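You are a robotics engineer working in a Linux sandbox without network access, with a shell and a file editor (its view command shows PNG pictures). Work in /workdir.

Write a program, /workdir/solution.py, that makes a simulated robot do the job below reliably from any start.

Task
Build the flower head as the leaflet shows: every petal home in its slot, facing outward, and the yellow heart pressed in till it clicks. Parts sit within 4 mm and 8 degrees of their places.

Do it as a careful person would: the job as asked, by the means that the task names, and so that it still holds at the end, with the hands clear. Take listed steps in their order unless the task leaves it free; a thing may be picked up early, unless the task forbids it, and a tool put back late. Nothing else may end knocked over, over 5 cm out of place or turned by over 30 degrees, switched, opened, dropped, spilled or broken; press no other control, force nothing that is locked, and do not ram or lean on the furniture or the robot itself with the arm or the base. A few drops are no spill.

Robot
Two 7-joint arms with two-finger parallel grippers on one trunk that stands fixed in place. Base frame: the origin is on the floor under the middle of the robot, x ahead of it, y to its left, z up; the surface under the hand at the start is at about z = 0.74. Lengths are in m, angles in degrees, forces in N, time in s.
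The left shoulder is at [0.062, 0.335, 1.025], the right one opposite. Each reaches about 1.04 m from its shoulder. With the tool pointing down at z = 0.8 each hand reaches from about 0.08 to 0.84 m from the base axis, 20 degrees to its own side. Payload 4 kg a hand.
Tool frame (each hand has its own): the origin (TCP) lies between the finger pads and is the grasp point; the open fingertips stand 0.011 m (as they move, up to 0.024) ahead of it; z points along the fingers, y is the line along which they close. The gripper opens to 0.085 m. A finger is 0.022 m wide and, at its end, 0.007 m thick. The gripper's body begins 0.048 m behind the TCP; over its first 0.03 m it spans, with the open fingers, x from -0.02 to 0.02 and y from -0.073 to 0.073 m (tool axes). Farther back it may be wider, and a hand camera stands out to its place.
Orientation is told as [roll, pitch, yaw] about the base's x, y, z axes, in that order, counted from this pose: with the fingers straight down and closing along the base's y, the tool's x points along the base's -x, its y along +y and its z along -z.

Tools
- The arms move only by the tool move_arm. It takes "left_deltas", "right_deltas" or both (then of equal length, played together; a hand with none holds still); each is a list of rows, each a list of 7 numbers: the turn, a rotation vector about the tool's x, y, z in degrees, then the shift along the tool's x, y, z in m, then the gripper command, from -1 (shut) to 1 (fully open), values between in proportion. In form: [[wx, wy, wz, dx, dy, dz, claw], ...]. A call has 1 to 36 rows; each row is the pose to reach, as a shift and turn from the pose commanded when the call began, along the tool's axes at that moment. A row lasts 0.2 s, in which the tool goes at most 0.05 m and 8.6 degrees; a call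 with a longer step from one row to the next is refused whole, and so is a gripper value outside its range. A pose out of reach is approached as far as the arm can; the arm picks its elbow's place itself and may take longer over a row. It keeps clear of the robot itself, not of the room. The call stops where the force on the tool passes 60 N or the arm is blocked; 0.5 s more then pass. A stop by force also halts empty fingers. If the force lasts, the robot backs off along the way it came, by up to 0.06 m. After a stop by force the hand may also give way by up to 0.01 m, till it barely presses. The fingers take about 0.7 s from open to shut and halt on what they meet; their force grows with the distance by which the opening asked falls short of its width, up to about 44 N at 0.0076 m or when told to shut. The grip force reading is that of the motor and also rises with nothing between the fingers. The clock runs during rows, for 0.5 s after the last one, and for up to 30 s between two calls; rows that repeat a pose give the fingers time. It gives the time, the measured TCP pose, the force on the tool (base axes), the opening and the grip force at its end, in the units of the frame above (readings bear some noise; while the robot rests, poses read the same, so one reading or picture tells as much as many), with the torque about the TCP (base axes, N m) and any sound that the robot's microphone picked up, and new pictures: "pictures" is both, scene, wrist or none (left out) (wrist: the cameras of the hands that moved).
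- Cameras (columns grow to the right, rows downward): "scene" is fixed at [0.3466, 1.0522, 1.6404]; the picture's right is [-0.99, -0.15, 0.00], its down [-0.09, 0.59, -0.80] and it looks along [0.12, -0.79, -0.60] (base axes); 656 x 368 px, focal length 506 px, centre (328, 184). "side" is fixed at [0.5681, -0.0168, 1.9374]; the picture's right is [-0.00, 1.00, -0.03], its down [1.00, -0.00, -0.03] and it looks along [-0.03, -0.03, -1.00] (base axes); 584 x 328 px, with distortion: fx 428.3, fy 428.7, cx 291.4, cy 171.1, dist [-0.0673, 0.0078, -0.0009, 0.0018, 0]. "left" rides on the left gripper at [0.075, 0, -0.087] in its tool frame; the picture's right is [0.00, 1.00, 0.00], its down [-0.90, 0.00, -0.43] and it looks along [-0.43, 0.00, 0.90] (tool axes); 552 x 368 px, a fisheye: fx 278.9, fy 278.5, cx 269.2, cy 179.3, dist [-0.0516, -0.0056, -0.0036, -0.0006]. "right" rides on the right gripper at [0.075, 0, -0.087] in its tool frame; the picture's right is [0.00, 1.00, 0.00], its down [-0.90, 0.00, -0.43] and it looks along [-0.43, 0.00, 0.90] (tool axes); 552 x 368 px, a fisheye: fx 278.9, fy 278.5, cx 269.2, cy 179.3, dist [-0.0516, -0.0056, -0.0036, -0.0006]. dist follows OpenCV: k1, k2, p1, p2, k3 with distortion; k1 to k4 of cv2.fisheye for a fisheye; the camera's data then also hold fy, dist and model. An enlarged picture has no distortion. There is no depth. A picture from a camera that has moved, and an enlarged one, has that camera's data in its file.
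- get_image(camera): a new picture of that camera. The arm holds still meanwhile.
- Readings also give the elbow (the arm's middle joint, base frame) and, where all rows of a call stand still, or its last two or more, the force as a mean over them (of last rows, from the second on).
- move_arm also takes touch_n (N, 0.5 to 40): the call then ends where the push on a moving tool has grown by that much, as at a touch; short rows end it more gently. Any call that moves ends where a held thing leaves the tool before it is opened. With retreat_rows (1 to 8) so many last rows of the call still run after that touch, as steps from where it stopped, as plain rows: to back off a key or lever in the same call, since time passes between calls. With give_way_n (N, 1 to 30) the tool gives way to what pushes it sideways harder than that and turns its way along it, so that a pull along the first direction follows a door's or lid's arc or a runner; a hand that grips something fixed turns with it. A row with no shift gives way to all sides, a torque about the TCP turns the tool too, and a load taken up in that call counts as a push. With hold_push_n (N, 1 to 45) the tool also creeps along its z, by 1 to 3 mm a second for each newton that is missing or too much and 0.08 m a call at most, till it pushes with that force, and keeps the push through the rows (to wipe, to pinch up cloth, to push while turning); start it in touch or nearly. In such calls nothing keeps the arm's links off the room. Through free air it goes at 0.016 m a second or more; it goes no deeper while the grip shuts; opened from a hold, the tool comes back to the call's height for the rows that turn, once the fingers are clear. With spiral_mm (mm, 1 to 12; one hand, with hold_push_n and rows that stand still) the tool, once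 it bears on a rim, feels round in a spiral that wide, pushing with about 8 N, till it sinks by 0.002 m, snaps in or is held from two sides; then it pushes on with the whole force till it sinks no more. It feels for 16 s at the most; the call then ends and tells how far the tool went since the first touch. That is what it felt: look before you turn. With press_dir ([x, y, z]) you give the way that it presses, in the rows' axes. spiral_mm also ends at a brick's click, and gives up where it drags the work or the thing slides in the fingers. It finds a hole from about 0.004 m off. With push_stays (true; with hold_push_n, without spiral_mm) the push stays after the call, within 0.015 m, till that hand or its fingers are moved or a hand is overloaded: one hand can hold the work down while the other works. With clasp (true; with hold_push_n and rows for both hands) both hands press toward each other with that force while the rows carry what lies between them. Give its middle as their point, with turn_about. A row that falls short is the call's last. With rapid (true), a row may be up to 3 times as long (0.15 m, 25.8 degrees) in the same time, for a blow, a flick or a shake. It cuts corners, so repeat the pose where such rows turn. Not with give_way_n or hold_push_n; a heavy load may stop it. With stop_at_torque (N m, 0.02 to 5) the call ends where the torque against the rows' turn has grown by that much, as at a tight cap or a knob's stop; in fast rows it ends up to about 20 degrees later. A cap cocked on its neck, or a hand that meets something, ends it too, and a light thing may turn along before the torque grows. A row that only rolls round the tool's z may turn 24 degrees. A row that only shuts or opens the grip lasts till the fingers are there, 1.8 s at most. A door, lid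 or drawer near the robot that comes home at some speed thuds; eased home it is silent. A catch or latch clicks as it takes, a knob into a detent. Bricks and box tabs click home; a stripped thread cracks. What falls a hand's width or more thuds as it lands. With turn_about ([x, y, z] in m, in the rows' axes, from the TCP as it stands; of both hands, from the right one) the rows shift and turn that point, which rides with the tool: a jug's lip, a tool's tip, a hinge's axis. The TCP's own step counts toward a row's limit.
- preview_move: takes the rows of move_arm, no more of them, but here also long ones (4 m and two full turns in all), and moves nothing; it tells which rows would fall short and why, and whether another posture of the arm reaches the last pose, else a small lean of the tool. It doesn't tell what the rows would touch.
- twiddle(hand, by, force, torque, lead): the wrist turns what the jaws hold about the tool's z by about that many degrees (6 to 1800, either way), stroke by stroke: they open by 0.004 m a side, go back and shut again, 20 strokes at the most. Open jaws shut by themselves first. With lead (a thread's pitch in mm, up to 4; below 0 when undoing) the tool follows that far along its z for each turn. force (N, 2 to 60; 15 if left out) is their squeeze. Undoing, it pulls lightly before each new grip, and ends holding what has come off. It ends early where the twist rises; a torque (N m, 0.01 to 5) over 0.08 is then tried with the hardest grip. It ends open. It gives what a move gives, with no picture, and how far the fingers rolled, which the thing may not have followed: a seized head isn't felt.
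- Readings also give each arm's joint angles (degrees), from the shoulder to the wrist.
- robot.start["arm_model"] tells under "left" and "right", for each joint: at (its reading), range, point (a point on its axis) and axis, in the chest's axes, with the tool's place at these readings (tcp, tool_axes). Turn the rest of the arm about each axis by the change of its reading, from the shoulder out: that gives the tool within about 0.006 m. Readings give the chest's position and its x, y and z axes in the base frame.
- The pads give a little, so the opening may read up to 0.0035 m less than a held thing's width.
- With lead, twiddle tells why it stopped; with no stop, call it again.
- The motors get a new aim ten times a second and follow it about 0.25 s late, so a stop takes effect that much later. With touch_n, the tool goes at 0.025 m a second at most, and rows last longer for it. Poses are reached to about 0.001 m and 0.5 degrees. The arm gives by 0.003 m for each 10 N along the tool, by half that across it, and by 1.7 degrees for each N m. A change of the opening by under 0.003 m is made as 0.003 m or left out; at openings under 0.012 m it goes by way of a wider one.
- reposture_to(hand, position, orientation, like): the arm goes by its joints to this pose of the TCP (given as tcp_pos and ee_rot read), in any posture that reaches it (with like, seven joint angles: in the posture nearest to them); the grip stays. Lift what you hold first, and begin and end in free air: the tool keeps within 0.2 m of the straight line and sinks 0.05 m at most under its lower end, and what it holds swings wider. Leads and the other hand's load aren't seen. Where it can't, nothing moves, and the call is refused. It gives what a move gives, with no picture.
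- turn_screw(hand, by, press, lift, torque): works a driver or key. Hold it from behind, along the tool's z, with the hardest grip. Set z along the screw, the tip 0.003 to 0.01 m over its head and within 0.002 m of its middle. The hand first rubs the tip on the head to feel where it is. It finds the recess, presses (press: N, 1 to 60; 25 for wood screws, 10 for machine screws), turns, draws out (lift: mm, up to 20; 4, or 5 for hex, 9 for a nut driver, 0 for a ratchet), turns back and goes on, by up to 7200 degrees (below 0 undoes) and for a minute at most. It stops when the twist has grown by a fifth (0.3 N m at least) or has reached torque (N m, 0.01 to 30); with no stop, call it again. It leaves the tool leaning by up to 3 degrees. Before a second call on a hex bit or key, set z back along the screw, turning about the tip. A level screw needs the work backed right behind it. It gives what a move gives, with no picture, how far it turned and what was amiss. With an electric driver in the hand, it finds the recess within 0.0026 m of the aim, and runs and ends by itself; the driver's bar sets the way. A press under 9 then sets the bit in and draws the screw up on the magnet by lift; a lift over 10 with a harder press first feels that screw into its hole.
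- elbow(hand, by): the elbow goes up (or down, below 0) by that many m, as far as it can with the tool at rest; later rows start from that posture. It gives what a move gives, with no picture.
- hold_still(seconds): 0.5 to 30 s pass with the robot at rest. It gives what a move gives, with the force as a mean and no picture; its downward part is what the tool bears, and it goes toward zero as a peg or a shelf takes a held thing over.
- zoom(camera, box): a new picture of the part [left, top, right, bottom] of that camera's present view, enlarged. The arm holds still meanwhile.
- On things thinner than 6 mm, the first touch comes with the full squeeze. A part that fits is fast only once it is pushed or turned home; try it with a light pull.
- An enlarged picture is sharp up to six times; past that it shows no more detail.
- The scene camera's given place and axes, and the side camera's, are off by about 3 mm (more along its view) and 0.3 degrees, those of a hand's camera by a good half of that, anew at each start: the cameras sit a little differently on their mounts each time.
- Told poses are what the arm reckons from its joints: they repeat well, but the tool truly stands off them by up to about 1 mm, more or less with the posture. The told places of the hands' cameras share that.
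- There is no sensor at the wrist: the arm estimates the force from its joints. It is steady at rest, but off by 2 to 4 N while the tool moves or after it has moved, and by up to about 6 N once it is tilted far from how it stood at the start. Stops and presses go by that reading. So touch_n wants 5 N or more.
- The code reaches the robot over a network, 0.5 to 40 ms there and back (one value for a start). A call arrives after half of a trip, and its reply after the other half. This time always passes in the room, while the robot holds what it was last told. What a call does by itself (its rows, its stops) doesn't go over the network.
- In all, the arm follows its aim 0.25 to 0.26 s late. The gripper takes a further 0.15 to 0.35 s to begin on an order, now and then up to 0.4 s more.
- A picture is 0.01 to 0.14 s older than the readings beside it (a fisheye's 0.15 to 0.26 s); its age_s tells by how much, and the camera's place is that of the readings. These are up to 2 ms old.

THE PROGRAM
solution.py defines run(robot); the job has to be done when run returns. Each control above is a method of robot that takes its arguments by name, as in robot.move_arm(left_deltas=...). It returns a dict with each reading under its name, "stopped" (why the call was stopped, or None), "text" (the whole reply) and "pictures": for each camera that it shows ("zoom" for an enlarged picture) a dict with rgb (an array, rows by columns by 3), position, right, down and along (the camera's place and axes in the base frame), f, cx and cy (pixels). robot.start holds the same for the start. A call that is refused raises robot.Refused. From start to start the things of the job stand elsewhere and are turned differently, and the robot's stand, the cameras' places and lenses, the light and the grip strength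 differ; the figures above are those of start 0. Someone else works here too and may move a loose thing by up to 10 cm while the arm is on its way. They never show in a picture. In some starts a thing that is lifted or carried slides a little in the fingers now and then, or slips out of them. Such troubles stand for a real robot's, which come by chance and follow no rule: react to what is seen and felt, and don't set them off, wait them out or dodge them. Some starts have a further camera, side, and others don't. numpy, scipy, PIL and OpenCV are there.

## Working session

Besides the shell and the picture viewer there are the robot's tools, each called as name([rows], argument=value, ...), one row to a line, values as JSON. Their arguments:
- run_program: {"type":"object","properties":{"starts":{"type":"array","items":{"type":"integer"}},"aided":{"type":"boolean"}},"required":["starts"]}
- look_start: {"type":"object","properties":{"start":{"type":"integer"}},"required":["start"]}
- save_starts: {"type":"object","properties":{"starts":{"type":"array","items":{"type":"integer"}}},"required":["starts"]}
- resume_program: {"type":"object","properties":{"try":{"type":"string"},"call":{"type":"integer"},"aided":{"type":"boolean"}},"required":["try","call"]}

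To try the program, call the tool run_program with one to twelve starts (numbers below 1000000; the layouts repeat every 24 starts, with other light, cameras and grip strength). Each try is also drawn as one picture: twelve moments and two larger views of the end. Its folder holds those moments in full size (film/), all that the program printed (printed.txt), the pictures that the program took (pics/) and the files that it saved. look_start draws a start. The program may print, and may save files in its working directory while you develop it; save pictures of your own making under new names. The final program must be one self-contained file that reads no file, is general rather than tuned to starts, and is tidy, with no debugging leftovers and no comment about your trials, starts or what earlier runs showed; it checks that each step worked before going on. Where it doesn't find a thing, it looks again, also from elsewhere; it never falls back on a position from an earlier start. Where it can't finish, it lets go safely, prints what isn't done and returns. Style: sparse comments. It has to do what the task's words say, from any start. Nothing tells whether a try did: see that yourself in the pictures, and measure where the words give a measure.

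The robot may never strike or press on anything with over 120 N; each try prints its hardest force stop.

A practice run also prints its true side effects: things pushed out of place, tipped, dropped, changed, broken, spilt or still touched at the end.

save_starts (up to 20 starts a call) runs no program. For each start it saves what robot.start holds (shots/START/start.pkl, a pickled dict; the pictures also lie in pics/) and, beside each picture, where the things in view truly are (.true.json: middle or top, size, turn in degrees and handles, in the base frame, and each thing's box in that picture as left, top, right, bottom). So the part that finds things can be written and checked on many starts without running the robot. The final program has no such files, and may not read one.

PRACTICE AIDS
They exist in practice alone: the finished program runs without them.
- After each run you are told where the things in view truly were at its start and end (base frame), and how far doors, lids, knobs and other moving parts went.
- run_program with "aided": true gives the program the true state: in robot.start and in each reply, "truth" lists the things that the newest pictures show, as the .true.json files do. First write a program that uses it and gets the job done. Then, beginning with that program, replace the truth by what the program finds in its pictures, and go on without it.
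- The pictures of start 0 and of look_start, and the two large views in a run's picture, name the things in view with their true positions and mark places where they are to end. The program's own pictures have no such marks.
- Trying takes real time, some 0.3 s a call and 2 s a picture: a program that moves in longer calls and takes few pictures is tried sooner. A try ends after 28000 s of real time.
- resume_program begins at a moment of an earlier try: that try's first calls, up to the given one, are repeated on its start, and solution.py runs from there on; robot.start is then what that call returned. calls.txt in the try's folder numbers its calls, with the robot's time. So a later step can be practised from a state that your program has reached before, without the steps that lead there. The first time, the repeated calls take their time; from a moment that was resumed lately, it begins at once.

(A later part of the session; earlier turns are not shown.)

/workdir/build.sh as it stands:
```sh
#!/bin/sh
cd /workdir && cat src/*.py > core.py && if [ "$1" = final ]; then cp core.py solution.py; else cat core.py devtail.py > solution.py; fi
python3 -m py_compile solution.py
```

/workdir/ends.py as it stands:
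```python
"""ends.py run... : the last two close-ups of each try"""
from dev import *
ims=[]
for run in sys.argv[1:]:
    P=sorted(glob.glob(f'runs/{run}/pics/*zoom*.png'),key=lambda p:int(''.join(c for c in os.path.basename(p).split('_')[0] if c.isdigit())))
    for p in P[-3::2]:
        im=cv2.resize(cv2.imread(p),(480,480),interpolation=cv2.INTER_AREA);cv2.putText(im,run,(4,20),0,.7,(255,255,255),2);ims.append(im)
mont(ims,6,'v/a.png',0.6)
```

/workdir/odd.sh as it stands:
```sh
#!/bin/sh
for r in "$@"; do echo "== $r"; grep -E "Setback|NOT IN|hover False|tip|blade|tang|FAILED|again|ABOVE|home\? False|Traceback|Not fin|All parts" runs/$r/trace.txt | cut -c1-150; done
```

```bash
cd /workdir && cp -r src v/src_059 && R="059_start89 059_start95 059_start96 059_start97 059_start98 059_start99 059_start100 059_start101 059_start103"; python3 ends.py $R; ./odd.sh $R | cut -c1-200 | head -120
```

```text
== 059_start89
[120] PICK right small petal False blade -30 28 42 [0. 0. 3.] 21.2 False
[715] PICK right small petal False tip 0 0 0 [0. 0. 0.] 24.2 True
[777] Setback: the small petal wasn't gripped.
== 059_start95
== 059_start96
[396] Setback: a part slipped out of the fingers.
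[569] Setback: a part slipped out of the fingers.
== 059_start97
== 059_start98
== 059_start99
[576] NOT IN [ 0.7  0.1 13.8]
[686] NOT IN [ 0.9  0.6 12.7]
== 059_start100
[602] Setback: the left hand didn't arrive: out of reach.
== 059_start101
== 059_start103
[627] PICK right small petal False tip 0 0 0 [0. 0. 0.] 24.1 True
```

View /workdir/v/a.png

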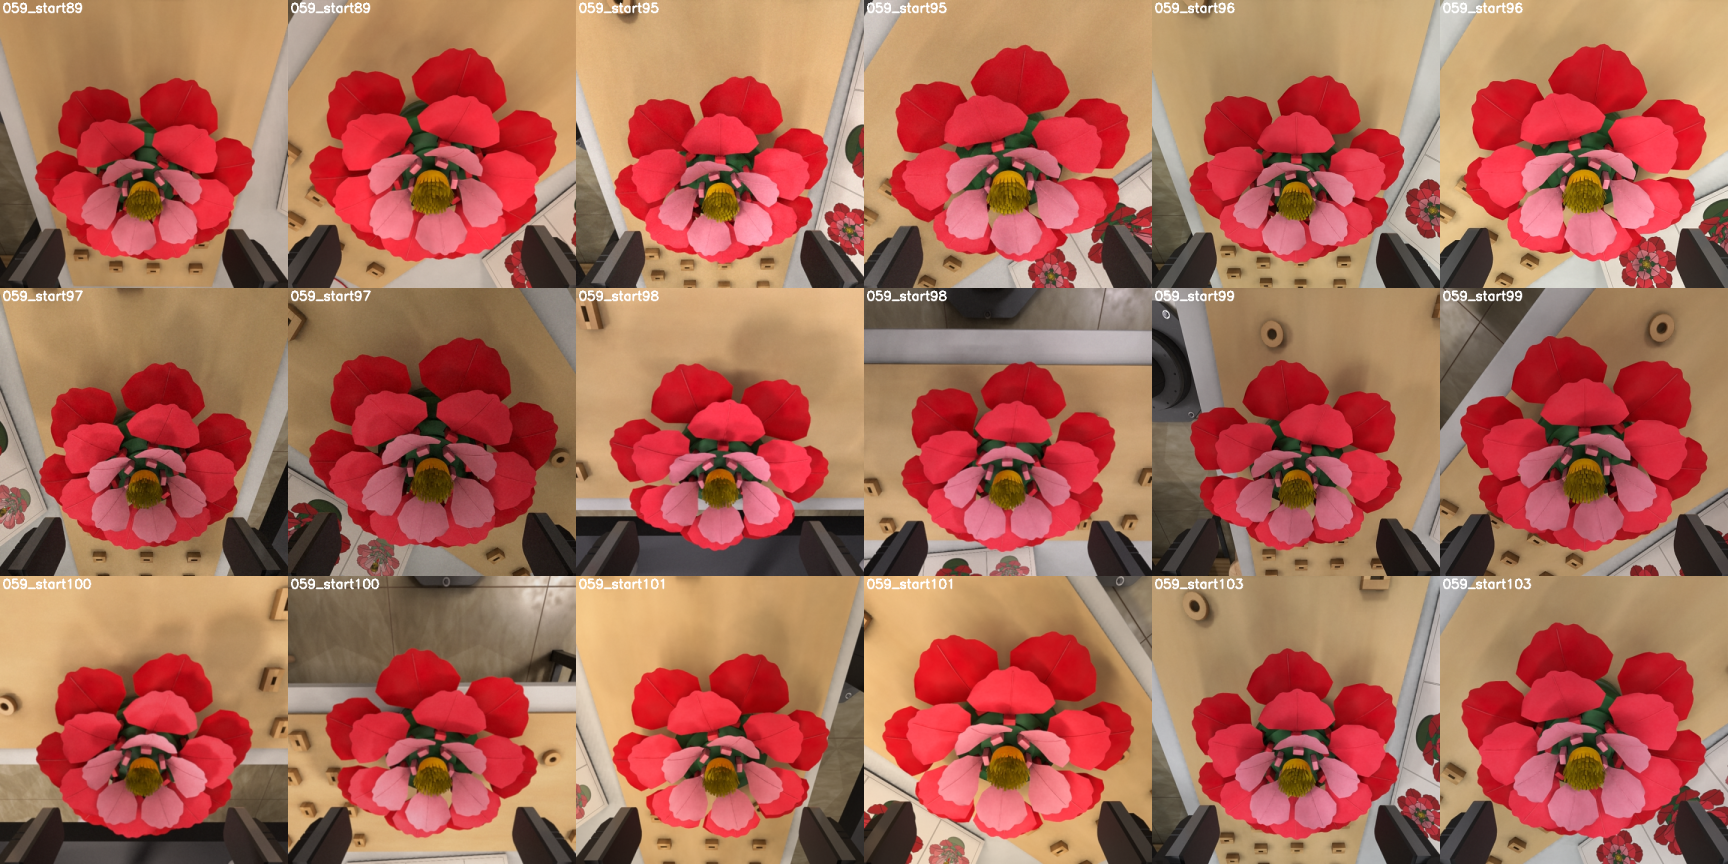

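```bash
cd /workdir && ./build.sh final && md5sum solution.py && wc -l solution.py && head -30 solution.py && echo ---- && grep -nE "open\(|imread|imwrite|np\.load|np\.save|pickle|truth|os\.|sys\.|print\(" solution.py; echo ---- ; grep -nE "#" solution.py; python3 -m pyflakes solution.py 2>&1 | head
```

```text
4ed76b654efc9aa215033dec1976454d  solution.py
2299 solution.py
"""Builds the flower head: large, medium and small petals into the hub, then the heart."""
from collections import Counter
from contextlib import suppress
from copy import copy
from dataclasses import dataclass, replace
from functools import cache, cached_property
from itertools import product

import cv2
import numpy as np
from numpy.linalg import inv, norm
from scipy.ndimage import distance_transform_edt, gaussian_filter1d, uniform_filter
from scipy.spatial import cKDTree
from scipy.spatial.transform import Rotation

MM = 0.001
UP = np.array([0.0, 0.0, 1.0])
TABLE_Z, BOARD_Z = 0.74, 0.749
HUB, LARGE, MEDIUM, SMALL, HEART = -1, 0, 1, 2, 3
NAMES = ("large petal", "medium petal", "small petal", "heart")

# Per kind of part: number of seats, their radius, height over the hub's foot and first bearing.
RINGS = ((7, 0.058, 0.0755, 0), (6, 0.041, 0.0815, 30), (5, 0.024, 0.0875, 0), (1, 0, 0.0875, 0))

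# A petal's origin is its shoulder; z runs up the block, x toward the blade. In tenths of a mm.
BLADE_OUTLINES = (
    """69,-38,82 105,-55,108 138,-93,136 168,-134,161 193,-176,185 216,-220,209 238,-263,231
    259,-307,254 280,-350,276 304,-378,297 344,-395,320 385,-413,340 426,-431,353 467,-449,358
    493,-432,355 521,-416,354 551,-400,353 579,-382,353 606,-364,353 625,-347,353 643,-329,353
    661,-294,352 677,-258,347 700,-240,344 722,-222,341 741,-201,335 754,-184,330 766,-150,320
----
707:    return ratios.any() and not low < np.median(ratios[ratios > 0]) < high + 0.05
2267:                print(f"Setback: {setback}.")
2293:        print("The flower head is built." if job.clicked else
2297:        print(f"Not finished: {reason}. Seats still empty: {missing}.")
----
22:# Per kind of part: number of seats, their radius, height over the hub's foot and first bearing.
25:# A petal's origin is its shoulder; z runs up the block, x toward the blade. In tenths of a mm.
59:# ---------------------------------------------------------------- geometry
139:        self.edges = np.zeros((0, 5, 3))  # two ends, two face normals, the way into the body
196:    shape.neck = np.r_[neck, neck * [1, -1, 1]]  # a wedge that would slide out of the pads
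236:    sunk: bool = False  # its tang or pin is hidden in a slot
238:    cleared: bool = False  # it lies where the flower won't shut it in
288:# ---------------------------------------------------------------- pictures
290:PALENESS = (0, 0.21, 0.47, 1)  # the bounds of the shades of large, medium and small petals
291:GLARE = 227  # from this level on a colour may be clipped
517:    support: float  # share of the outline that lies on an edge in the pictures
588:# ---------------------------------------------------------------- finding things
592:STANDS = np.array([  # on the board, from its middle (mm): petals' stands, then the heart's
601:ERECT = 0.9  # least upward or downward part of the axis of a heart that counts as standing
716:        self.attempts = Counter()  # for each seat and each place on the board
934:                    continue  # nothing there for it to lie on
1023:# ---------------------------------------------------------------- arms
1030:PLANNING, RUNNING = 1.2, 0.5  # how much margin is asked of a posture
1195:# ---------------------------------------------------------------- planning
1201:HOLDS = {  # width, its slack, half sizes of the face, depth of the grip (all mm), cost
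1204:SKEWS = (((0, 0),), ((4, 0), (-4, 0), (8, 0), (-8, 0)),  # roll and twist of the tool, in tiers
1206:TIPS = ((0, 0), *product((15, 30, 45, 52), (0, 180)), (60, 180),  # of a part that is let go
1216:    taken: np.ndarray  # the tool in the part's frame before the fingers shut
1217:    settled: np.ndarray  # and once they have squared the part up
1272:    wanted = 0.5 if kind == SMALL else 0.62  # the inner ring has no room for a deep grip
1311:    costs: np.ndarray  # for each of the grip's offsets
1312:    way_in: list  # shifts along the base's axes, from the hover down to the place to look from
1315:    push: np.ndarray = None  # the fingers' way, where they only push the part
1536:            rolls = grip.hold == "blade" and way % 180 > 0  # over, while its tip lies on a finger
1580:                stubs = (swept[..., 2] < world.floor(swept) - 4 * MM).any(1)  # on the board's edge
1650:# ---------------------------------------------------------------- moving and looking
1830:# ---------------------------------------------------------------- the job
1833:            (-0.17, 0.42, 30), (-0.17, 0.22, 32))  # from the board's middle, and the lean
1835:SLIDES = ((0, 0), (6, 2), (3, 12), (3, -12),  # of a held part: mm down, degrees about the pads
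2215:        for extra in (0, 3.5, 7, 11):  # petals on both sides can keep the fingers from parting
python3.13: No module named pyflakes
```

```bash
cd /workdir && cat src/f_rig.py && cat src/d_arms.py
```

```text
# ---------------------------------------------------------------- moving and looking

TRAVEL_LEVELS = (0.93, 1.0, 1.06, 1.12)


class Setback(Exception):
    """A step didn't go as planned, so the table has to be looked at anew."""


class NoWay(Setback):
    """A hand can't get where it should; nothing on the table has changed."""


def upright(x, y, z, lean=0, bearing=0):
    """A tool pose with the camera on the far side and the fingers leaning forward."""
    return shift(x, y, z) @ turn("ZYZ", bearing, -lean, 180) @ DOWN


def at_least(tool, level):
    return raised(tool, max(0, level - tool[2, 3]))


def routes(arm, goal, then):
    """Lists of poses with postures: straight up, across by the joints, to above the goal."""
    home = np.array([0.4, 0.27 * arm.side, 0])
    for pull, level in product((0, 0.3, 1), TRAVEL_LEVELS):
        heights = (*np.arange(level, 0.88, -0.02), 0)
        ups = ((pose := at_least(arm.aim, z), arm.nearest(pose, arm.joints)) for z in heights)
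        overs = ((pose := at_least(goal, z), arm.reach(pose, goal, *then)[1]) for z in heights)
        route = [next((stop for stop in stops if stop[1] is not None), None)
                 for stops in (ups, overs)]
        if route[0] is None or apart(route[0][0], arm.aim)[0] < 5 * MM:
            route[0] = arm.aim, arm.joints
        if route[1] is None:
            return
        for n, (pose, joints) in enumerate(route[:] if pull else (), 1):
            via = at_least(moved(pose, (home - pose[:3, 3]) * [pull, pull, 0]), level + 0.03)
            route.insert(n, (via, arm.nearest(via, joints)))
        yield [stop for stop in route if stop[1] is not None]


class Rig:
    """The robot's moves and pictures, with the state of its arms kept up to date."""

    def __init__(self, robot):
        self.robot, self.world = robot, World()
        self.arms = [Arm(name, robot.start) for name in ("left", "right")]
        self.clicked = False

    def partner(self, arm):
        return self.arms[arm is self.arms[0]]

    def read(self, arm, reply, aim):
        self.clicked |= any(sound in str(reply.get("heard")) for sound in ("snap", "click"))
        for each in self.arms:
            each.read(reply)
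        stopped = reply["stopped"] or ("out of reach" if "out of reach" in reply["text"] else None)
        arm.aim = arm.tool if stopped else aim
        if arm.held and arm.opening == 0 and arm.width < 0.3 * arm.grip.width:
            arm.held = None
            raise Setback("a part slipped out of the fingers")
        return stopped

    def move(self, arm, *goals, step=0.04, rest=0, **options):
        """Goes straight from goal to goal; tells why it was stopped, if it was."""
        poses = []
        for start, goal in zip((arm.aim, *goals), goals):
            delta = difference(start, goal)
            count = int(max(norm(delta[:3]) / step, np.degrees(norm(delta[3:])) / 7) + 1)
            poses += [moved(start, *np.split(delta * (n + 1) / count, 2)) for n in range(count)]
        poses += poses[-1:] * rest
        for first in range(0, len(poses), 24):
            chunk = poses[first:first + 24]
            deltas = [difference(np.eye(4), inv(arm.aim) @ pose) for pose in chunk]
            rows = [[*np.degrees(d[3:]).tolist(), *d[:3].tolist(), 2 * arm.opening / OPEN - 1]
                    for d in deltas]
            reply = self.robot.move_arm(**{f"{arm.name}_deltas": rows}, **options)
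            if stopped := self.read(arm, reply, chunk[-1]):
                return stopped
        return None

    def glide(self, arm, *goals, **options):
        """A move through free air, which has to arrive."""
        stopped = self.move(arm, *goals, **options)
        distance, angle = apart(arm.tool, goals[-1])
        if stopped or distance > 6 * MM or angle > 4:
            raise Setback(f"the {arm.name} hand didn't arrive: {stopped or 'it fell short'}")

    def fingers(self, arm, opening):
        """Opens or shuts the fingers, and waits till they are there or bear on something."""
        arm.opening = float(opening)
        for _ in range(3):
            self.move(arm, arm.aim)
            if abs(arm.width - opening) < 1.5 * MM or (arm.width > opening and arm.squeeze > 10):
                return

    def trim(self, arm, goal):
        """A short move that also takes out what the arm has fallen short of its aim."""
        arm.aim = arm.tool
        self.glide(arm, goal, step=0.01)

    def view(self, arm, picture):
        partner = self.partner(arm)
        links = partner.forward(partner.joints)[1][:-len(HAND_BALLS), :3]
        grippers = [(each.tool, round(each.width, 3)) for each in self.arms]
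        return View(picture, arm.mount, arm.gains, grippers, links)

    def look(self, arm, points=None):
        """A picture from that hand's camera, enlarged round the points if any are given."""
        if points is None:
            picture = self.robot.get_image(camera=arm.name)["pictures"][arm.name]
        else:
            axes = dict(zip(("right", "down", "along", "position"), (arm.tool @ CAMERA)[:3].T))
            lens = View({**arm.lens, **axes}, arm.mount, arm.gains)
            pixels, limits = lens.project(points), np.array(lens.size[::-1])
            size = np.clip(np.ptp(pixels, axis=0).max() + 24, 92, limits.min())
            corner = np.clip((pixels.min(0) + pixels.max(0) - size) / 2, 0, limits - size)
            box = np.r_[corner, corner + size].tolist()
            picture = self.robot.zoom(camera=arm.name, box=box)["pictures"]["zoom"]
        return self.view(arm, picture)

    def obstacles(self):
        clouds = [self.world.fixed_cloud(), *(thing.cloud for thing in self.world.things)]
        return cKDTree(thin(np.concatenate(clouds), 0.008))

    def travel(self, arm, goal, *then, patient=True, opening=None):
        """Brings the tool to the goal in a posture that also suits the poses after it."""
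        partner, obstacles = self.partner(arm), self.obstacles()
        for attempt in range(1 + patient):
            if attempt:
                self.park(partner)
            avoid = partner.body(partner.joints)
            for route in routes(arm, goal, then):
                postures = np.array([joints for _, joints in route])
                ahead = [arm.nearest(pose, postures[-1]) for pose in (goal, *then)]
                postures = np.r_[postures, ahead[:1]]
                way = np.array([arm.body(q) for a, b in zip(postures, postures[1:])
                                for q in np.linspace(a, b, int(np.abs(b - a).max() / 4) + 2)])
                room = obstacles.query(way[..., :3])[0] - way[..., 3]
                needed = np.clip(room[[0, -1 if then else 0]].min(0) - 0.003, -0.01, 0.012)
                needed = np.minimum(needed, np.maximum.accumulate(room) - 0.003)
                if ball_gap(np.concatenate([*way, *map(arm.body, ahead)]), avoid) < 0.025:
                    if patient and not attempt:
                        break
                elif (room > needed).all() and self.follow(arm, route):
                    if opening and not arm.held and opening != arm.opening:
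                        self.fingers(arm, opening)
                    return self.glide(arm, goal, rest=1)
        raise NoWay(f"no way for the {arm.name} hand")

    def follow(self, arm, route):
        """False where the arm doesn't take the postures that the route was checked for."""
        (lifted, posture), *stops = route
        if lifted is not arm.aim:
            self.glide(arm, lifted)
        return (np.abs(arm.joints - posture).max() < 60
                and all(self.swing(arm, pose, joints) for pose, joints in stops))

    def swing(self, arm, pose, joints, splits=3):
        """Goes to that posture by the joints, in shorter legs where the way bends or is refused."""
        postures = np.linspace(arm.joints, joints, 5)
        way = np.array([arm.forward(posture)[0] for posture in postures])
        bend = way[:, :3, 3] - np.linspace(way[0, :3, 3], way[-1, :3, 3], 5)
        if not splits or (norm(bend, axis=1).max() < 0.15 and bend[:, 2].min() > -0.04):
            angles = Rotation.from_matrix((pose @ DOWN)[:3, :3]).as_euler("xyz", degrees=True)
            with suppress(self.robot.Refused):
                reply = self.robot.reposture_to(hand=arm.name, position=pose[:3, 3].tolist(),
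                                                orientation=angles.tolist(), like=joints.tolist())
                if stopped := self.read(arm, reply, pose):
                    raise Setback(f"the {arm.name} hand was stopped: {stopped}")
                return True
        return (splits > 0 and self.swing(arm, way[2], postures[2], splits - 1)
                and self.swing(arm, pose, joints, splits - 1))

    def park(self, arm):
        place = upright(0.25, 0.56 * arm.side, 1.08, 0, 40 * arm.side)
        if apart(arm.aim, place)[0] > 0.01:
            self.travel(arm, place, patient=False)


# ---------------------------------------------------------------- arms

UPPER_ARM, FOREARM, HAND = 0.4208, 0.3143, 0.3095
JOINT_LOW = np.array([-175, -126, -175, 2, -175, -117, -175.0])
JOINT_HIGH = np.array([175, 126, 175, 145, 175, 117, 175.0])
DOWN = turn("y", 180)
CAMERA = shift(0.075, 0, -0.087) @ turn("YZ", -25.42, 90)
PLANNING, RUNNING = 1.2, 0.5  # how much margin is asked of a posture
OPEN, FINGERTIP = 0.085, 0.0235
HAND_BALLS = np.array([[0, 0, -0.015, 0.05], [0, 0, -0.07, 0.075], [0.08, 0, -0.1, 0.03],
                       [0.012, 0, -0.15, 0.07], [0, 0, -0.21, 0.05], [0, 0, -0.26, 0.05]])
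POSTS = np.array([[x, y, z, 0.05]
                  for x, y, top in ((0.06, 0.33, 1), (0.06, -0.33, 1), (-0.03, 0, 2))
                  for z in np.arange(0.72, top, 0.05)])


def zyz(axes):
    return np.degrees(np.c_[np.arctan2(axes[:, 1, 2], axes[:, 0, 2]),
                            np.arccos(np.clip(axes[:, 2, 2], -1, 1)),
                            np.arctan2(axes[:, 2, 1], -axes[:, 2, 0])])


def ball_gap(a, b):
    return (norm(a[:, None, :3] - b[:, :3], axis=2) - a[:, 3:] - b[:, 3]).min()


class Arm:
    """Kinematics and present state of one arm."""

    def __init__(self, name, start):
        self.name, self.side = name, 1 if name == "left" else -1
        self.shoulder = np.array([0.06, 0.33 * self.side, 1.025])
        self.signs = np.array([-self.side, 1, self.side, 1, self.side, 1, self.side])
        self.lens, self.mount = start["pictures"][name], np.eye(4)
        self.gains = white_balance(self.lens["rgb"])
        self.read(start)
        self.aim, self.opening = self.tool, OPEN
        self.held = self.grip = None

    def read(self, reply):
        keys = "tcp_pos", "ee_rot", "joint angles", "grip_width", "gripper_force"
        position, angles, joints, self.width, self.squeeze = (
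            reply[f"{self.name}_{key}"] for key in keys)
        self.tool = shift(*position) @ turn("xyz", *angles) @ DOWN
        self.joints = np.array(joints)

    def forward(self, joints):
        """The tool's pose, and balls (x, y, z, radius) round the links and the hand."""
        angles = joints * self.signs
        upper = turn("ZYZ", *angles[:3])
        fore = upper @ turn("y", angles[3])
        tool = fore @ turn("ZYZ", *angles[4:6], angles[6] + 180)
        elbow = self.shoulder + UPPER_ARM * upper[:3, 2]
        wrist = elbow + FOREARM * fore[:3, 2]
        tool[:3, 3] = wrist + HAND * tool[:3, 2]
        links = np.r_[np.linspace(self.shoulder, elbow, 8)[3:-1], np.linspace(elbow, wrist, 7)]
        return tool, np.r_[np.c_[links, np.full(len(links), 0.058)],
                           np.c_[apply(tool, HAND_BALLS[:, :3]), HAND_BALLS[:, 3]]]

    def postures(self, tool, care):
        """Joint angles all round the elbow's circle, each with a cost; None out of reach."""
        wrist = tool[:3, 3] - HAND * tool[:3, 2]
        span = norm(wrist - self.shoulder)
        if not 0.26 < span < UPPER_ARM + FOREARM - 0.012 * care:
            return None
        axis = (wrist - self.shoulder) / span
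        along = (span ** 2 + UPPER_ARM ** 2 - FOREARM ** 2) / (2 * span)
        up = unit(UP - axis * axis[2])
        swivel = np.radians(np.arange(-70, 71, 7))[:, None]
        upper = along * axis + np.sqrt(UPPER_ARM ** 2 - along ** 2) * (
            np.cos(swivel) * up + np.sin(swivel) * np.cross(up, axis))
        upper, fore = upper / UPPER_ARM, (span * axis - upper) / FOREARM
        hinge = unit(np.cross(upper, fore))
        first = zyz(np.stack([np.cross(hinge, upper), hinge, upper], 2))
        last = zyz(np.stack([np.cross(hinge, fore), hinge, fore], 1) @ tool[:3, :3] * [-1, -1, 1])
        bend = np.degrees(np.arccos((upper * fore).sum(1)))
        joints = np.concatenate([np.c_[shoulder, bend, last]
                                 for shoulder in (first, first * [1, -1, 1] + [180, 0, 180])])
        joints = (joints * self.signs + 180) % 360 - 180
        margin = np.minimum(joints - JOINT_LOW, JOINT_HIGH - joints)
        cost = ((np.maximum(0, 22 - margin) ** 2).sum(1) / 150 + np.tile(swivel[:, 0], 2) ** 2 / 2
                + np.maximum(0, 18 - np.abs(joints[:, [1, 5]])).sum(1) / 12
                + (np.abs(joints[:, [0, 2, 4]] / 130) ** 4).sum(1) + 0.3 * (joints[:, 1] < 0)
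                + np.maximum(0, span - 0.7) * 40)
        return joints, np.where(margin.min(1) < 6 * care, np.inf, cost)

    def nearest(self, tool, joints):
        """The posture for that pose that lies nearest to those joint angles."""
        options = self.postures(tool, RUNNING)
        if options is None or options[1].min() == np.inf:
            return None
        return options[0][np.argmin(options[1] + np.abs(options[0] - joints).max(1) / 10)]

    def body(self, joints):
        """Balls round the arm and what it holds."""
        tool, balls = self.forward(joints)
        if self.held is None:
            return balls
        middle = apply(tool @ inv(self.grip.settled), self.held.shape.middle)
        return np.r_[balls, [[*middle, 0.055]]]

    def reach(self, *tools, care=RUNNING):
        """Cost and joint angles of the posture at the first pose that serves all the poses."""
        options = [self.postures(tool, care) for tool in tools]
        if any(option is None for option in options):
            return np.inf, None
        joints = options[0][0]
        costs = np.max([np.where(np.abs(q - joints).max(1) < 50 + 10 / care, c, np.inf)
                        for q, c in options], 0)
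        costs += 4 * max(0, -self.side * tools[0][1, 3] - 0.12)
        trunk = np.r_[POSTS, [[*self.shoulder * [1, -1, 1], 0.09]]]
        for best in np.argsort(costs + np.abs(joints - self.joints)[:, :6].max(1) / 300)[:5:2]:
            if costs[best] < np.inf and all(
                    ball_gap(self.forward(q[best])[1], trunk) > 0.015 + 0.02 * care
                    for q, _ in options):
                return costs[best], joints[best]
        return np.inf, None


def gaps(tool, opening, cloud, offsets=np.zeros((1, 3)), enough=0.008):
    """The room between gripper and points, for each shift of the tool along its own axes."""
    centres, halves, axes = gripper_boxes(opening)
    low, high = offsets.min(0), offsets.max(0)
    local = (cloud - tool[:3, 3]) @ tool[:3, :3]
    local = local[((local > low - [0.06, 0.095, 0.36] - enough)
                   & (local < high + [0.105, 0.095, 0.025] + enough)).all(1)]
    room = np.full(len(offsets), enough)
    for centre, half, frame in zip(centres, halves, axes) if len(local) else ():
        points, shifts = (local - centre) @ frame, offsets @ frame
        points = points[((points > shifts.min(0) - half - enough)
                         & (points < shifts.max(0) + half + enough)).all(1)]
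        if len(points):
            outside = np.maximum.reduce([np.abs(points[:, k] - shifts[:, k:k + 1]) - half[k]
                                         for k in range(3)])
            room = np.minimum(room, outside.min(1))
    return room


def swept_gaps(tool, opening, cloud, offsets, way):
    """The least room along a way of further shifts."""
    return np.min([gaps(tool, opening, cloud, offsets + step) for step in way], 0)


def floor_gaps(world, tool, opening, offsets):
    corners = box_points(opening, 2).reshape(-1, 3)
    points = apply(tool, corners + offsets[:, None])
    return (points[..., 2] - world.floor(points)).min(1)


def tightness(room, least=1 * MM):
    lack = np.maximum(0, least + 3.5 * MM - room)
    return np.where(room < least, np.inf, (lack / (2.5 * MM)) ** 2)


def tilt(tool):
    return np.degrees(np.arccos(np.clip(-tool[2, 2], -1, 1)))


def raised(tool, height):
    return moved(tool, height * UP)


def backed(tool, distance):
    return tool @ shift(z=-distance)


def facing(target, bearing, elevation, distance, off_axis, spin=0):
    """The tool pose whose camera sees the target from there, off_axis degrees below its axis."""
    line = shift(*target) @ turn("ZYZ", bearing, 90 - elevation, spin) @ shift(z=distance)
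    return line @ turn("y", -off_axis) @ DOWN @ turn("z", 180) @ shift(*-CAMERA[:3, 3])
```

run_program(starts=[200,201,202,203,204,205,206,207,208])

```text
start 200: the program ran to its end; ended at 1823 s after 852 calls; force stops 0; side effects: none; picture: runs/060_start200/film.png
truly, at the start (base frame, m): flower hub middle [0.522, -0.005, 0.792], turned -15.0 degrees; large flower petal middle [0.497, 0.436, 0.774], turned -90.0 degrees; large flower petal middle [0.61, 0.436, 0.774], turned -90.0 degrees; large flower petal middle [0.723, 0.435, 0.774], turned -90.0 degrees; large flower petal middle [0.496, 0.342, 0.774], turned -90.0 degrees; large flower petal middle [0.609, 0.342, 0.774], turned -90.0 degrees; large flower petal middle [0.722, 0.341, 0.774], turned -90.0 degrees; large flower petal middle [0.721, 0.247, 0.774], turned -90.0 degrees; medium flower petal middle [0.631, -0.156, 0.783], turned -90.0 degrees; medium flower petal middle [0.63, -0.245, 0.783], turned -90.0 degrees; medium flower petal middle [0.63, -0.334, 0.783], turned -90.0 degrees; medium flower petal middle [0.731, -0.157, 0.783], turned -90.0 degrees; medium flower petal middle [0.73, -0.246, 0.783], turned -90.0 degrees; medium flower petal middle [0.778, -0.359, 0.743], turned 63.0 degrees; small flower petal middle [0.544, -0.157, 0.79], turned -90.0 degrees; small flower petal middle [0.543, -0.237, 0.79], turned -90.0 degrees
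truly, at the end (base frame, m): flower hub middle [0.522, -0.002, 0.792], turned -17.0 degrees; large flower petal middle [0.506, 0.094, 0.833], turned 99.0 degrees; large flower petal middle [0.432, -0.039, 0.833], turned -158.0 degrees; large flower petal middle [0.619, -0.008, 0.833], turned -4.0 degrees; large flower petal middle [0.587, 0.07, 0.833], turned 48.0 degrees; large flower petal middle [0.437, 0.045, 0.833], turned 151.0 degrees; large flower petal middle [0.494, -0.095, 0.833], turned -107.0 degrees; large flower petal middle [0.577, -0.082, 0.833], turned -55.0 degrees; medium flower petal middle [0.539, -0.074, 0.849], turned -77.0 degrees; medium flower petal middle [0.593, -0.023, 0.849], turned -17.0 degrees; medium flower petal middle [0.469, -0.053, 0.849], turned -137.0 degrees; medium flower petal middle [0.452, 0.019, 0.849], turned 163.0 degrees; medium flower petal middle [0.505, 0.069, 0.849], turned 103.0 degrees; medium flower petal middle [0.576, 0.048, 0.849], turned 43.0 degrees; small flower petal middle [0.509, -0.047, 0.861], turned -107.0 degrees; small flower petal middle [0.56, -0.029, 0.861], turned -35.0 degrees
Setback: the medium petal isn't where it was laid.
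Setback: no small petal to take.
The flower head is built.

start 201: the program ran to its end; ended at 1465 s after 756 calls; force stops 0; side effects: none; picture: runs/060_start201/film.png
truly, at the start (base frame, m): flower hub middle [0.455, 0.149, 0.792], turned -99.0 degrees; large flower petal middle [0.347, 0.481, 0.774], turned -90.0 degrees; large flower petal middle [0.46, 0.481, 0.774], turned -90.0 degrees; large flower petal middle [0.573, 0.481, 0.774], turned -90.0 degrees; large flower petal middle [0.347, 0.387, 0.774], turned -90.0 degrees; large flower petal middle [0.46, 0.387, 0.774], turned -90.0 degrees; large flower petal middle [0.769, 0.386, 0.744], turned -60.0 degrees; large flower petal middle [0.573, 0.293, 0.774], turned -90.0 degrees; medium flower petal middle [0.485, -0.11, 0.783], turned -90.0 degrees; medium flower petal middle [0.485, -0.199, 0.783], turned -90.0 degrees; medium flower petal middle [0.485, -0.288, 0.783], turned -90.0 degrees; medium flower petal middle [0.585, -0.11, 0.783], turned -90.0 degrees; medium flower petal middle [0.585, -0.199, 0.783], turned -90.0 degrees; medium flower petal middle [0.655, -0.292, 0.742], turned 87.0 degrees; small flower petal middle [0.28, 0.171, 0.747], turned 123.0 degrees; small flower petal middle [0.32, -0.358, 0.747], turned -99.0 degrees
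truly, at the end (base frame, m): flower hub middle [0.452, 0.144, 0.792], turned -100.0 degrees; large flower petal middle [0.457, 0.047, 0.833], turned -87.0 degrees; large flower petal middle [0.357, 0.161, 0.833], turned 170.0 degrees; large flower petal middle [0.406, 0.229, 0.833], turned 119.0 degrees; large flower petal middle [0.546, 0.171, 0.833], turned 16.0 degrees; large flower petal middle [0.49, 0.234, 0.833], turned 67.0 degrees; large flower petal middle [0.38, 0.08, 0.833], turned -138.0 degrees; large flower petal middle [0.531, 0.088, 0.833], turned -36.0 degrees; medium flower petal middle [0.44, 0.072, 0.849], turned -100.0 degrees; medium flower petal middle [0.509, 0.097, 0.849], turned -40.0 degrees; medium flower petal middle [0.383, 0.119, 0.849], turned -160.0 degrees; medium flower petal middle [0.396, 0.191, 0.849], turned 140.0 degrees; medium flower petal middle [0.521, 0.17, 0.849], turned 20.0 degrees; medium flower petal middle [0.465, 0.217, 0.849], turned 80.0 degrees; small flower petal middle [0.431, 0.103, 0.861], turned -118.0 degrees; small flower petal middle [0.485, 0.111, 0.861], turned -46.0 degrees
The flower head is built.

start 202: the program ran to its end; ended at 2088 s after 955 calls; force stops 0; side effects: none; picture: runs/060_start202/film.png
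truly, at the start (base frame, m): flower hub middle [0.63, 0.05, 0.792], turned -90.0 degrees; large flower petal middle [0.497, 0.431, 0.774], turned -90.0 degrees; large flower petal middle [0.61, 0.431, 0.774], turned -90.0 degrees; large flower petal middle [0.723, 0.431, 0.774], turned -90.0 degrees; large flower petal middle [0.497, 0.337, 0.774], turned -90.0 degrees; large flower petal middle [0.61, 0.337, 0.774], turned -90.0 degrees; large flower petal middle [0.723, 0.337, 0.774], turned -90.0 degrees; large flower petal middle [0.723, 0.243, 0.774], turned -90.0 degrees; medium flower petal middle [0.635, -0.161, 0.783], turned -90.0 degrees; medium flower petal middle [0.635, -0.25, 0.783], turned -90.0 degrees; medium flower petal middle [0.635, -0.339, 0.783], turned -90.0 degrees; medium flower petal middle [0.735, -0.161, 0.783], turned -90.0 degrees; medium flower petal middle [0.735, -0.25, 0.783], turned -90.0 degrees; medium flower petal middle [0.735, -0.339, 0.783], turned -90.0 degrees; small flower petal middle [0.631, 0.206, 0.751], turned 45.0 degrees; small flower petal middle [0.409, -0.248, 0.764], turned -99.0 degrees
truly, at the end (base frame, m): flower hub middle [0.621, 0.044, 0.792], turned -90.0 degrees; large flower petal middle [0.561, 0.12, 0.833], turned 129.0 degrees; large flower petal middle [0.561, -0.032, 0.833], turned -129.0 degrees; large flower petal middle [0.708, 0.086, 0.833], turned 26.0 degrees; large flower petal middle [0.643, 0.139, 0.833], turned 77.0 degrees; large flower petal middle [0.524, 0.044, 0.833], turned -180.0 degrees; large flower petal middle [0.643, -0.051, 0.833], turned -77.0 degrees; large flower petal middle [0.709, 0.002, 0.833], turned -26.0 degrees; medium flower petal middle [0.558,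 0.007, 0.849], turned -150.0 degrees; medium flower petal middle [0.621, -0.029, 0.849], turned -90.0 degrees; medium flower petal middle [0.557, 0.081, 0.849], turned 150.0 degrees; medium flower petal middle [0.621, 0.118, 0.849], turned 90.0 degrees; medium flower petal middle [0.685, 0.008, 0.849], turned -30.0 degrees; medium flower petal middle [0.685, 0.081, 0.849], turned 30.0 degrees; small flower petal middle [0.607, 0.0, 0.861], turned -108.0 degrees; small flower petal middle [0.659, 0.071, 0.861], turned 36.0 degrees
Setback: a part slipped out of the fingers.
Setback: the small petal wasn't gripped.
The flower head is built.

start 203: the program ran to its end; ended at 1423 s after 693 calls; force stops 0; side effects: none; picture: runs/060_start203/film.png
truly, at the start (base frame, m): flower hub middle [0.418, 0.061, 0.792], turned -82.0 degrees; large flower petal middle [0.387, 0.448, 0.748], turned -19.0 degrees; large flower petal middle [0.51, 0.381, 0.774], turned -90.0 degrees; large flower petal middle [0.623, 0.381, 0.774], turned -90.0 degrees; large flower petal middle [0.397, 0.287, 0.774], turned -90.0 degrees; large flower petal middle [0.51, 0.287, 0.774], turned -90.0 degrees; large flower petal middle [0.623, 0.287, 0.774], turned -90.0 degrees; large flower petal middle [0.623, 0.193, 0.774], turned -90.0 degrees; medium flower petal middle [0.535, -0.21, 0.783], turned -90.0 degrees; medium flower petal middle [0.535, -0.299, 0.783], turned -90.0 degrees; medium flower petal middle [0.535, -0.388, 0.783], turned -90.0 degrees; medium flower petal middle [0.635, -0.21, 0.783], turned -90.0 degrees; medium flower petal middle [0.635, -0.299, 0.783], turned -90.0 degrees; medium flower petal middle [0.635, -0.388, 0.783],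 turned -90.0 degrees; small flower petal middle [0.371, -0.07, 0.751], turned 75.0 degrees; small flower petal middle [0.481, -0.242, 0.755], turned -48.0 degrees
truly, at the end (base frame, m): flower hub middle [0.417, 0.058, 0.792], turned -82.0 degrees; large flower petal middle [0.426, 0.155, 0.833], turned 85.0 degrees; large flower petal middle [0.451, -0.033, 0.833], turned -70.0 degrees; large flower petal middle [0.51, 0.028, 0.833], turned -18.0 degrees; large flower petal middle [0.498, 0.111, 0.833], turned 33.0 degrees; large flower petal middle [0.367, -0.025, 0.833], turned -121.0 degrees; large flower petal middle [0.321, 0.046, 0.833], turned -172.0 degrees; large flower petal middle [0.347, 0.126, 0.833], turned 136.0 degrees; medium flower petal middle [0.485, 0.03, 0.849], turned -22.0 degrees; medium flower petal middle [0.476, 0.103, 0.849], turned 38.0 degrees; medium flower petal middle [0.427, -0.015, 0.849], turned -82.0 degrees; medium flower petal middle [0.359, 0.014, 0.849], turned -142.0 degrees; medium flower petal middle [0.407, 0.131, 0.849], turned 98.0 degrees; medium flower petal middle [0.349, 0.086, 0.849], turned 158.0 degrees; small flower petal middle [0.458, 0.036, 0.861], turned -28.0 degrees; small flower petal middle [0.451, 0.09, 0.861], turned 44.0 degrees
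The flower head is built.

start 204: the program ran to its end; ended at 1685 s after 812 calls; force stops 0; side effects: none; picture: runs/060_start204/film.png
truly, at the start (base frame, m): flower hub middle [0.477, 0.045, 0.792], turned -90.0 degrees; large flower petal middle [0.345, 0.427, 0.774], turned -90.0 degrees; large flower petal middle [0.458, 0.426, 0.774], turned -90.0 degrees; large flower petal middle [0.571, 0.426, 0.774], turned -90.0 degrees; large flower petal middle [0.345, 0.333, 0.774], turned -90.0 degrees; large flower petal middle [0.458, 0.332, 0.774], turned -90.0 degrees; large flower petal middle [0.571, 0.332, 0.774], turned -90.0 degrees; large flower petal middle [0.57, 0.238, 0.774], turned -90.0 degrees; medium flower petal middle [0.481, -0.166, 0.783], turned -90.0 degrees; medium flower petal middle [0.48, -0.255, 0.783], turned -90.0 degrees; medium flower petal middle [0.48, -0.344, 0.783], turned -90.0 degrees; medium flower petal middle [0.818, -0.207, 0.742], turned -2.0 degrees; medium flower petal middle [0.58, -0.255, 0.783], turned -90.0 degrees; medium flower petal middle [0.58, -0.344, 0.783], turned -90.0 degrees; small flower petal middle [0.312, -0.227, 0.758], turned -55.0 degrees; small flower petal middle [0.288, -0.388, 0.747], turned -118.0 degrees
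truly, at the end (base frame, m): flower hub middle [0.475, 0.045, 0.792], turned -90.0 degrees; large flower petal middle [0.414, 0.121, 0.833], turned 129.0 degrees; large flower petal middle [0.378, 0.044, 0.833], turned -180.0 degrees; large flower petal middle [0.562, 0.004, 0.833], turned -25.0 degrees; large flower petal middle [0.562, 0.088, 0.833], turned 26.0 degrees; large flower petal middle [0.415, -0.031, 0.833], turned -128.0 degrees; large flower petal middle [0.496, -0.049, 0.833], turned -77.0 degrees; large flower petal middle [0.495, 0.14, 0.833], turned 77.0 degrees; medium flower petal middle [0.538, 0.009, 0.849], turned -30.0 degrees; medium flower petal middle [0.475, -0.028, 0.849], turned -90.0 degrees; medium flower petal middle [0.474, 0.119, 0.849], turned 90.0 degrees; medium flower petal middle [0.538, 0.082, 0.849], turned 30.0 degrees; medium flower petal middle [0.411, 0.008, 0.849], turned -150.0 degrees; medium flower petal middle [0.411, 0.082, 0.849], turned 150.0 degrees; small flower petal middle [0.512, 0.072, 0.861], turned 36.0 degrees; small flower petal middle [0.46, 0.089, 0.861], turned 108.0 degrees
Setback: the right hand didn't arrive: stopped in row 3 (right hand): the held thing left the tool; the commanded pose is now the measured one.
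Setback: a part slipped out of the fingers.
Setback: a part slipped out of the fingers.
The flower head is built.

start 205: the program ran to its end; ended at 1425 s after 676 calls; force stops 0; side effects: none; picture: runs/060_start205/film.png
truly, at the start (base frame, m): flower hub middle [0.573, -0.075, 0.792], turned -91.0 degrees; large flower petal middle [0.443, 0.308, 0.774], turned -91.0 degrees; large flower petal middle [0.556, 0.307, 0.774], turned -91.0 degrees; large flower petal middle [0.669, 0.305, 0.774], turned -91.0 degrees; large flower petal middle [0.442, 0.214, 0.774], turned -91.0 degrees; large flower petal middle [0.555, 0.213, 0.774], turned -91.0 degrees; large flower petal middle [0.846, 0.262, 0.744], turned 10.0 degrees; large flower petal middle [0.667, 0.117, 0.774], turned -91.0 degrees; medium flower petal middle [0.576, -0.285, 0.783], turned -91.0 degrees; medium flower petal middle [0.575, -0.374, 0.783], turned -91.0 degrees; medium flower petal middle [0.574, -0.463, 0.783], turned -91.0 degrees; medium flower petal middle [0.676, -0.286, 0.783], turned -91.0 degrees; medium flower petal middle [0.675, -0.375, 0.783], turned -91.0 degrees; medium flower petal middle [0.674, -0.464, 0.783], turned -91.0 degrees; small flower petal middle [0.621, -0.179, 0.751], turned 31.0 degrees; small flower petal middle [0.488, -0.366, 0.79], turned -91.0 degrees
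truly, at the end (base frame, m): flower hub middle [0.568, -0.075, 0.792], turned -89.0 degrees; large flower petal middle [0.507, 0.0, 0.833], turned 129.0 degrees; large flower petal middle [0.655, -0.032, 0.833], turned 26.0 degrees; large flower petal middle [0.59, -0.17, 0.833], turned -77.0 degrees; large flower petal middle [0.589, 0.019, 0.833], turned 78.0 degrees; large flower petal middle [0.471, -0.076, 0.833], turned -179.0 degrees; large flower petal middle [0.508, -0.152, 0.833], turned -128.0 degrees; large flower petal middle [0.656, -0.117, 0.833], turned -25.0 degrees; medium flower petal middle [0.505, -0.113, 0.849], turned -149.0 degrees; medium flower petal middle [0.569, -0.149, 0.849], turned -89.0 degrees; medium flower petal middle [0.504, -0.04, 0.849], turned 151.0 degrees; medium flower petal middle [0.567, -0.002, 0.849], turned 91.0 degrees; medium flower petal middle [0.632, -0.111, 0.849], turned -29.0 degrees; medium flower petal middle [0.631, -0.038, 0.849], turned 31.0 degrees; small flower petal middle [0.553, -0.031, 0.861], turned 109.0 degrees; small flower petal middle [0.605, -0.103, 0.861], turned -35.0 degrees
The flower head is built.

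start 206: the program ran to its end; ended at 1916 s after 899 calls; force stops 0; side effects: none; picture: runs/060_start206/film.png
truly, at the start (base frame, m): flower hub middle [0.576, 0.123, 0.792], turned 173.0 degrees; large flower petal middle [0.53, 0.456, 0.761], turned -92.0 degrees; large flower petal middle [0.649, 0.428, 0.774], turned -91.0 degrees; large flower petal middle [0.793, 0.486, 0.747], turned 172.0 degrees; large flower petal middle [0.535, 0.335, 0.774], turned -91.0 degrees; large flower petal middle [0.648, 0.334, 0.774], turned -91.0 degrees; large flower petal middle [0.761, 0.332, 0.774], turned -91.0 degrees; large flower petal middle [0.759, 0.238, 0.774], turned -91.0 degrees; medium flower petal middle [0.666, -0.164, 0.783], turned -91.0 degrees; medium flower petal middle [0.665, -0.253, 0.783], turned -91.0 degrees; medium flower petal middle [0.664, -0.342, 0.783], turned -91.0 degrees; medium flower petal middle [0.766, -0.165, 0.783], turned -91.0 degrees; medium flower petal middle [0.765, -0.254, 0.783], turned -91.0 degrees; medium flower petal middle [0.862, -0.395, 0.742], turned -51.0 degrees; small flower petal middle [0.514, -0.03, 0.751], turned 111.0 degrees; small flower petal middle [0.625, -0.031, 0.751], turned 129.0 degrees
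truly, at the end (base frame, m): flower hub middle [0.573, 0.123, 0.792], turned 173.0 degrees; large flower petal middle [0.504, 0.191, 0.833], turned 135.0 degrees; large flower petal middle [0.604, 0.031, 0.833], turned -71.0 degrees; large flower petal middle [0.583, 0.219, 0.833], turned 83.0 degrees; large flower petal middle [0.655, 0.174, 0.833], turned 32.0 degrees; large flower petal middle [0.476, 0.112, 0.833], turned -174.0 degrees; large flower petal middle [0.521, 0.041, 0.833], turned -122.0 degrees; large flower petal middle [0.664, 0.091, 0.833], turned -19.0 degrees; medium flower petal middle [0.529, 0.064, 0.849], turned -127.0 degrees; medium flower petal middle [0.5, 0.131, 0.849], turned 173.0 degrees; medium flower petal middle [0.602, 0.055, 0.849], turned -67.0 degrees; medium flower petal middle [0.616, 0.182, 0.849], turned 53.0 degrees; medium flower petal middle [0.646, 0.114, 0.849], turned -7.0 degrees; medium flower petal middle [0.543, 0.19, 0.849], turned 113.0 degrees; small flower petal middle [0.541, 0.088, 0.861], turned -133.0 degrees; small flower petal middle [0.578, 0.169, 0.861], turned 83.0 degrees
Setback: a part slipped out of the fingers.
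The flower head is built.

start 207: the program ran to its end; ended at 1729 s after 844 calls; force stops 0; side effects: none; picture: runs/060_start207/film.png
truly, at the start (base frame, m): flower hub middle [0.456, 0.128, 0.792], turned -43.0 degrees; large flower petal middle [0.311, 0.538, 0.75], turned -14.0 degrees; large flower petal middle [0.45, 0.474, 0.774], turned -91.0 degrees; large flower petal middle [0.563, 0.473, 0.774], turned -91.0 degrees; large flower petal middle [0.336, 0.382, 0.774], turned -91.0 degrees; large flower petal middle [0.449, 0.38, 0.774], turned -91.0 degrees; large flower petal middle [0.749, 0.417, 0.744], turned 12.0 degrees; large flower petal middle [0.561, 0.285, 0.774], turned -91.0 degrees; medium flower petal middle [0.469, -0.117, 0.783], turned -91.0 degrees; medium flower petal middle [0.468, -0.206, 0.783], turned -91.0 degrees; medium flower petal middle [0.467, -0.295, 0.783], turned -91.0 degrees; medium flower petal middle [0.569, -0.118, 0.783], turned -91.0 degrees; medium flower petal middle [0.568, -0.207, 0.783], turned -91.0 degrees; medium flower petal middle [0.567, -0.296, 0.783], turned -91.0 degrees; small flower petal middle [0.269, 0.0, 0.744], turned -160.0 degrees; small flower petal middle [0.409, -0.049, 0.751], turned -30.0 degrees
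truly, at the end (base frame, m): flower hub middle [0.453, 0.133, 0.792], turned -43.0 degrees; large flower petal middle [0.481, 0.226, 0.833], turned 73.0 degrees; large flower petal middle [0.468, 0.037, 0.833], turned -81.0 degrees; large flower petal middle [0.356, 0.14, 0.833], turned 176.0 degrees; large flower petal middle [0.398, 0.213, 0.833], turned 124.0 degrees; large flower petal middle [0.543, 0.169, 0.833], turned 22.0 degrees; large flower petal middle [0.387, 0.062, 0.833], turned -133.0 degrees; large flower petal middle [0.537, 0.085, 0.833], turned -30.0 degrees; medium flower petal middle [0.507, 0.083, 0.849], turned -43.0 degrees; medium flower petal middle [0.437, 0.061, 0.849], turned -103.0 degrees; medium flower petal middle [0.383, 0.111, 0.849], turned -163.0 degrees; medium flower petal middle [0.399, 0.183, 0.849], turned 137.0 degrees; medium flower petal middle [0.523, 0.155, 0.849], turned 17.0 degrees; medium flower petal middle [0.469, 0.205, 0.849], turned 77.0 degrees; small flower petal middle [0.458, 0.179, 0.861], turned 83.0 degrees; small flower petal middle [0.476, 0.093, 0.861], turned -61.0 degrees
Setback: a part slipped out of the fingers.
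Setback: the small petal wasn't gripped.
The flower head is built.

start 208: the program ran to its end; ended at 1569 s after 766 calls; force stops 0; side effects: none; picture: runs/060_start208/film.png
truly, at the start (base frame, m): flower hub middle [0.516, -0.109, 0.792], turned -89.0 degrees; large flower petal middle [0.378, 0.271, 0.774], turned -89.0 degrees; large flower petal middle [0.491, 0.272, 0.774], turned -89.0 degrees; large flower petal middle [0.604, 0.273, 0.774], turned -89.0 degrees; large flower petal middle [0.379, 0.177, 0.774], turned -89.0 degrees; large flower petal middle [0.492, 0.178, 0.774], turned -89.0 degrees; large flower petal middle [0.605, 0.179, 0.774], turned -89.0 degrees; large flower petal middle [0.606, 0.085, 0.774], turned -89.0 degrees; medium flower petal middle [0.523, -0.319, 0.783], turned -89.0 degrees; medium flower petal middle [0.524, -0.408, 0.783], turned -89.0 degrees; medium flower petal middle [0.525, -0.497, 0.783], turned -89.0 degrees; medium flower petal middle [0.623, -0.318, 0.783], turned -89.0 degrees; medium flower petal middle [0.78, -0.395, 0.742], turned -119.0 degrees; medium flower petal middle [0.625, -0.496, 0.783], turned -89.0 degrees; small flower petal middle [0.378, -0.332, 0.756], turned -134.0 degrees; small flower petal middle [0.38, -0.242, 0.751], turned -150.0 degrees
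truly, at the end (base frame, m): flower hub middle [0.513, -0.111, 0.792], turned -89.0 degrees; large flower petal middle [0.416, -0.112, 0.833], turned -179.0 degrees; large flower petal middle [0.454, -0.188, 0.833], turned -128.0 degrees; large flower petal middle [0.601, -0.152, 0.833], turned -25.0 degrees; large flower petal middle [0.534, -0.016, 0.833], turned 78.0 degrees; large flower petal middle [0.452, -0.036, 0.833], turned 129.0 degrees; large flower petal middle [0.6, -0.068, 0.833], turned 26.0 degrees; large flower petal middle [0.536, -0.206, 0.833], turned -76.0 degrees; medium flower petal middle [0.577, -0.147, 0.849], turned -29.0 degrees; medium flower petal middle [0.45, -0.149, 0.849], turned -149.0 degrees; medium flower petal middle [0.514, -0.185, 0.849], turned -89.0 degrees; medium flower petal middle [0.449, -0.075, 0.849], turned 151.0 degrees; medium flower petal middle [0.576, -0.074, 0.849], turned 31.0 degrees; medium flower petal middle [0.512, -0.038, 0.849], turned 91.0 degrees; small flower petal middle [0.55, -0.084, 0.861], turned 37.0 degrees; small flower petal middle [0.551, -0.138, 0.861], turned -35.0 degrees
The flower head is built.
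```

```bash
cd /workdir && md5sum solution.py && python3 ends.py 060_start200 060_start201 060_start202 060_start203 060_start204 060_start205 060_start206 060_start207 060_start208; md5sum solution.py; cat ends.py; for s in 200 201 202 203 204 205 206 207 208; do echo $s $(grep -ciE "snap|click" runs/060_start$s/calls.txt) $(grep -ciE "thud" runs/060_start$s/calls.txt); done; tail -3 runs/060_start204/calls.txt
```

```text
4ed76b654efc9aa215033dec1976454d  solution.py
4ed76b654efc9aa215033dec1976454d  solution.py
"""ends.py run... : the last two close-ups of each try"""
from dev import *
ims=[]
for run in sys.argv[1:]:
    P=sorted(glob.glob(f'runs/{run}/pics/*zoom*.png'),key=lambda p:int(''.join(c for c in os.path.basename(p).split('_')[0] if c.isdigit())))
    for p in P[-3::2]:
        im=cv2.resize(cv2.imread(p),(480,480),interpolation=cv2.INTER_AREA);cv2.putText(im,run,(4,20),0,.7,(255,255,255),2);ims.append(im)
mont(ims,6,'v/a.png',0.6)
200 0 0
201 0 0
202 0 0
203 0 0
204 0 0
205 0 0
206 0 0
207 0 0
208 0 0
810 1678.8 s move_arm
811 1684.0 s reposture_to
812 1685.0 s move_arm
```

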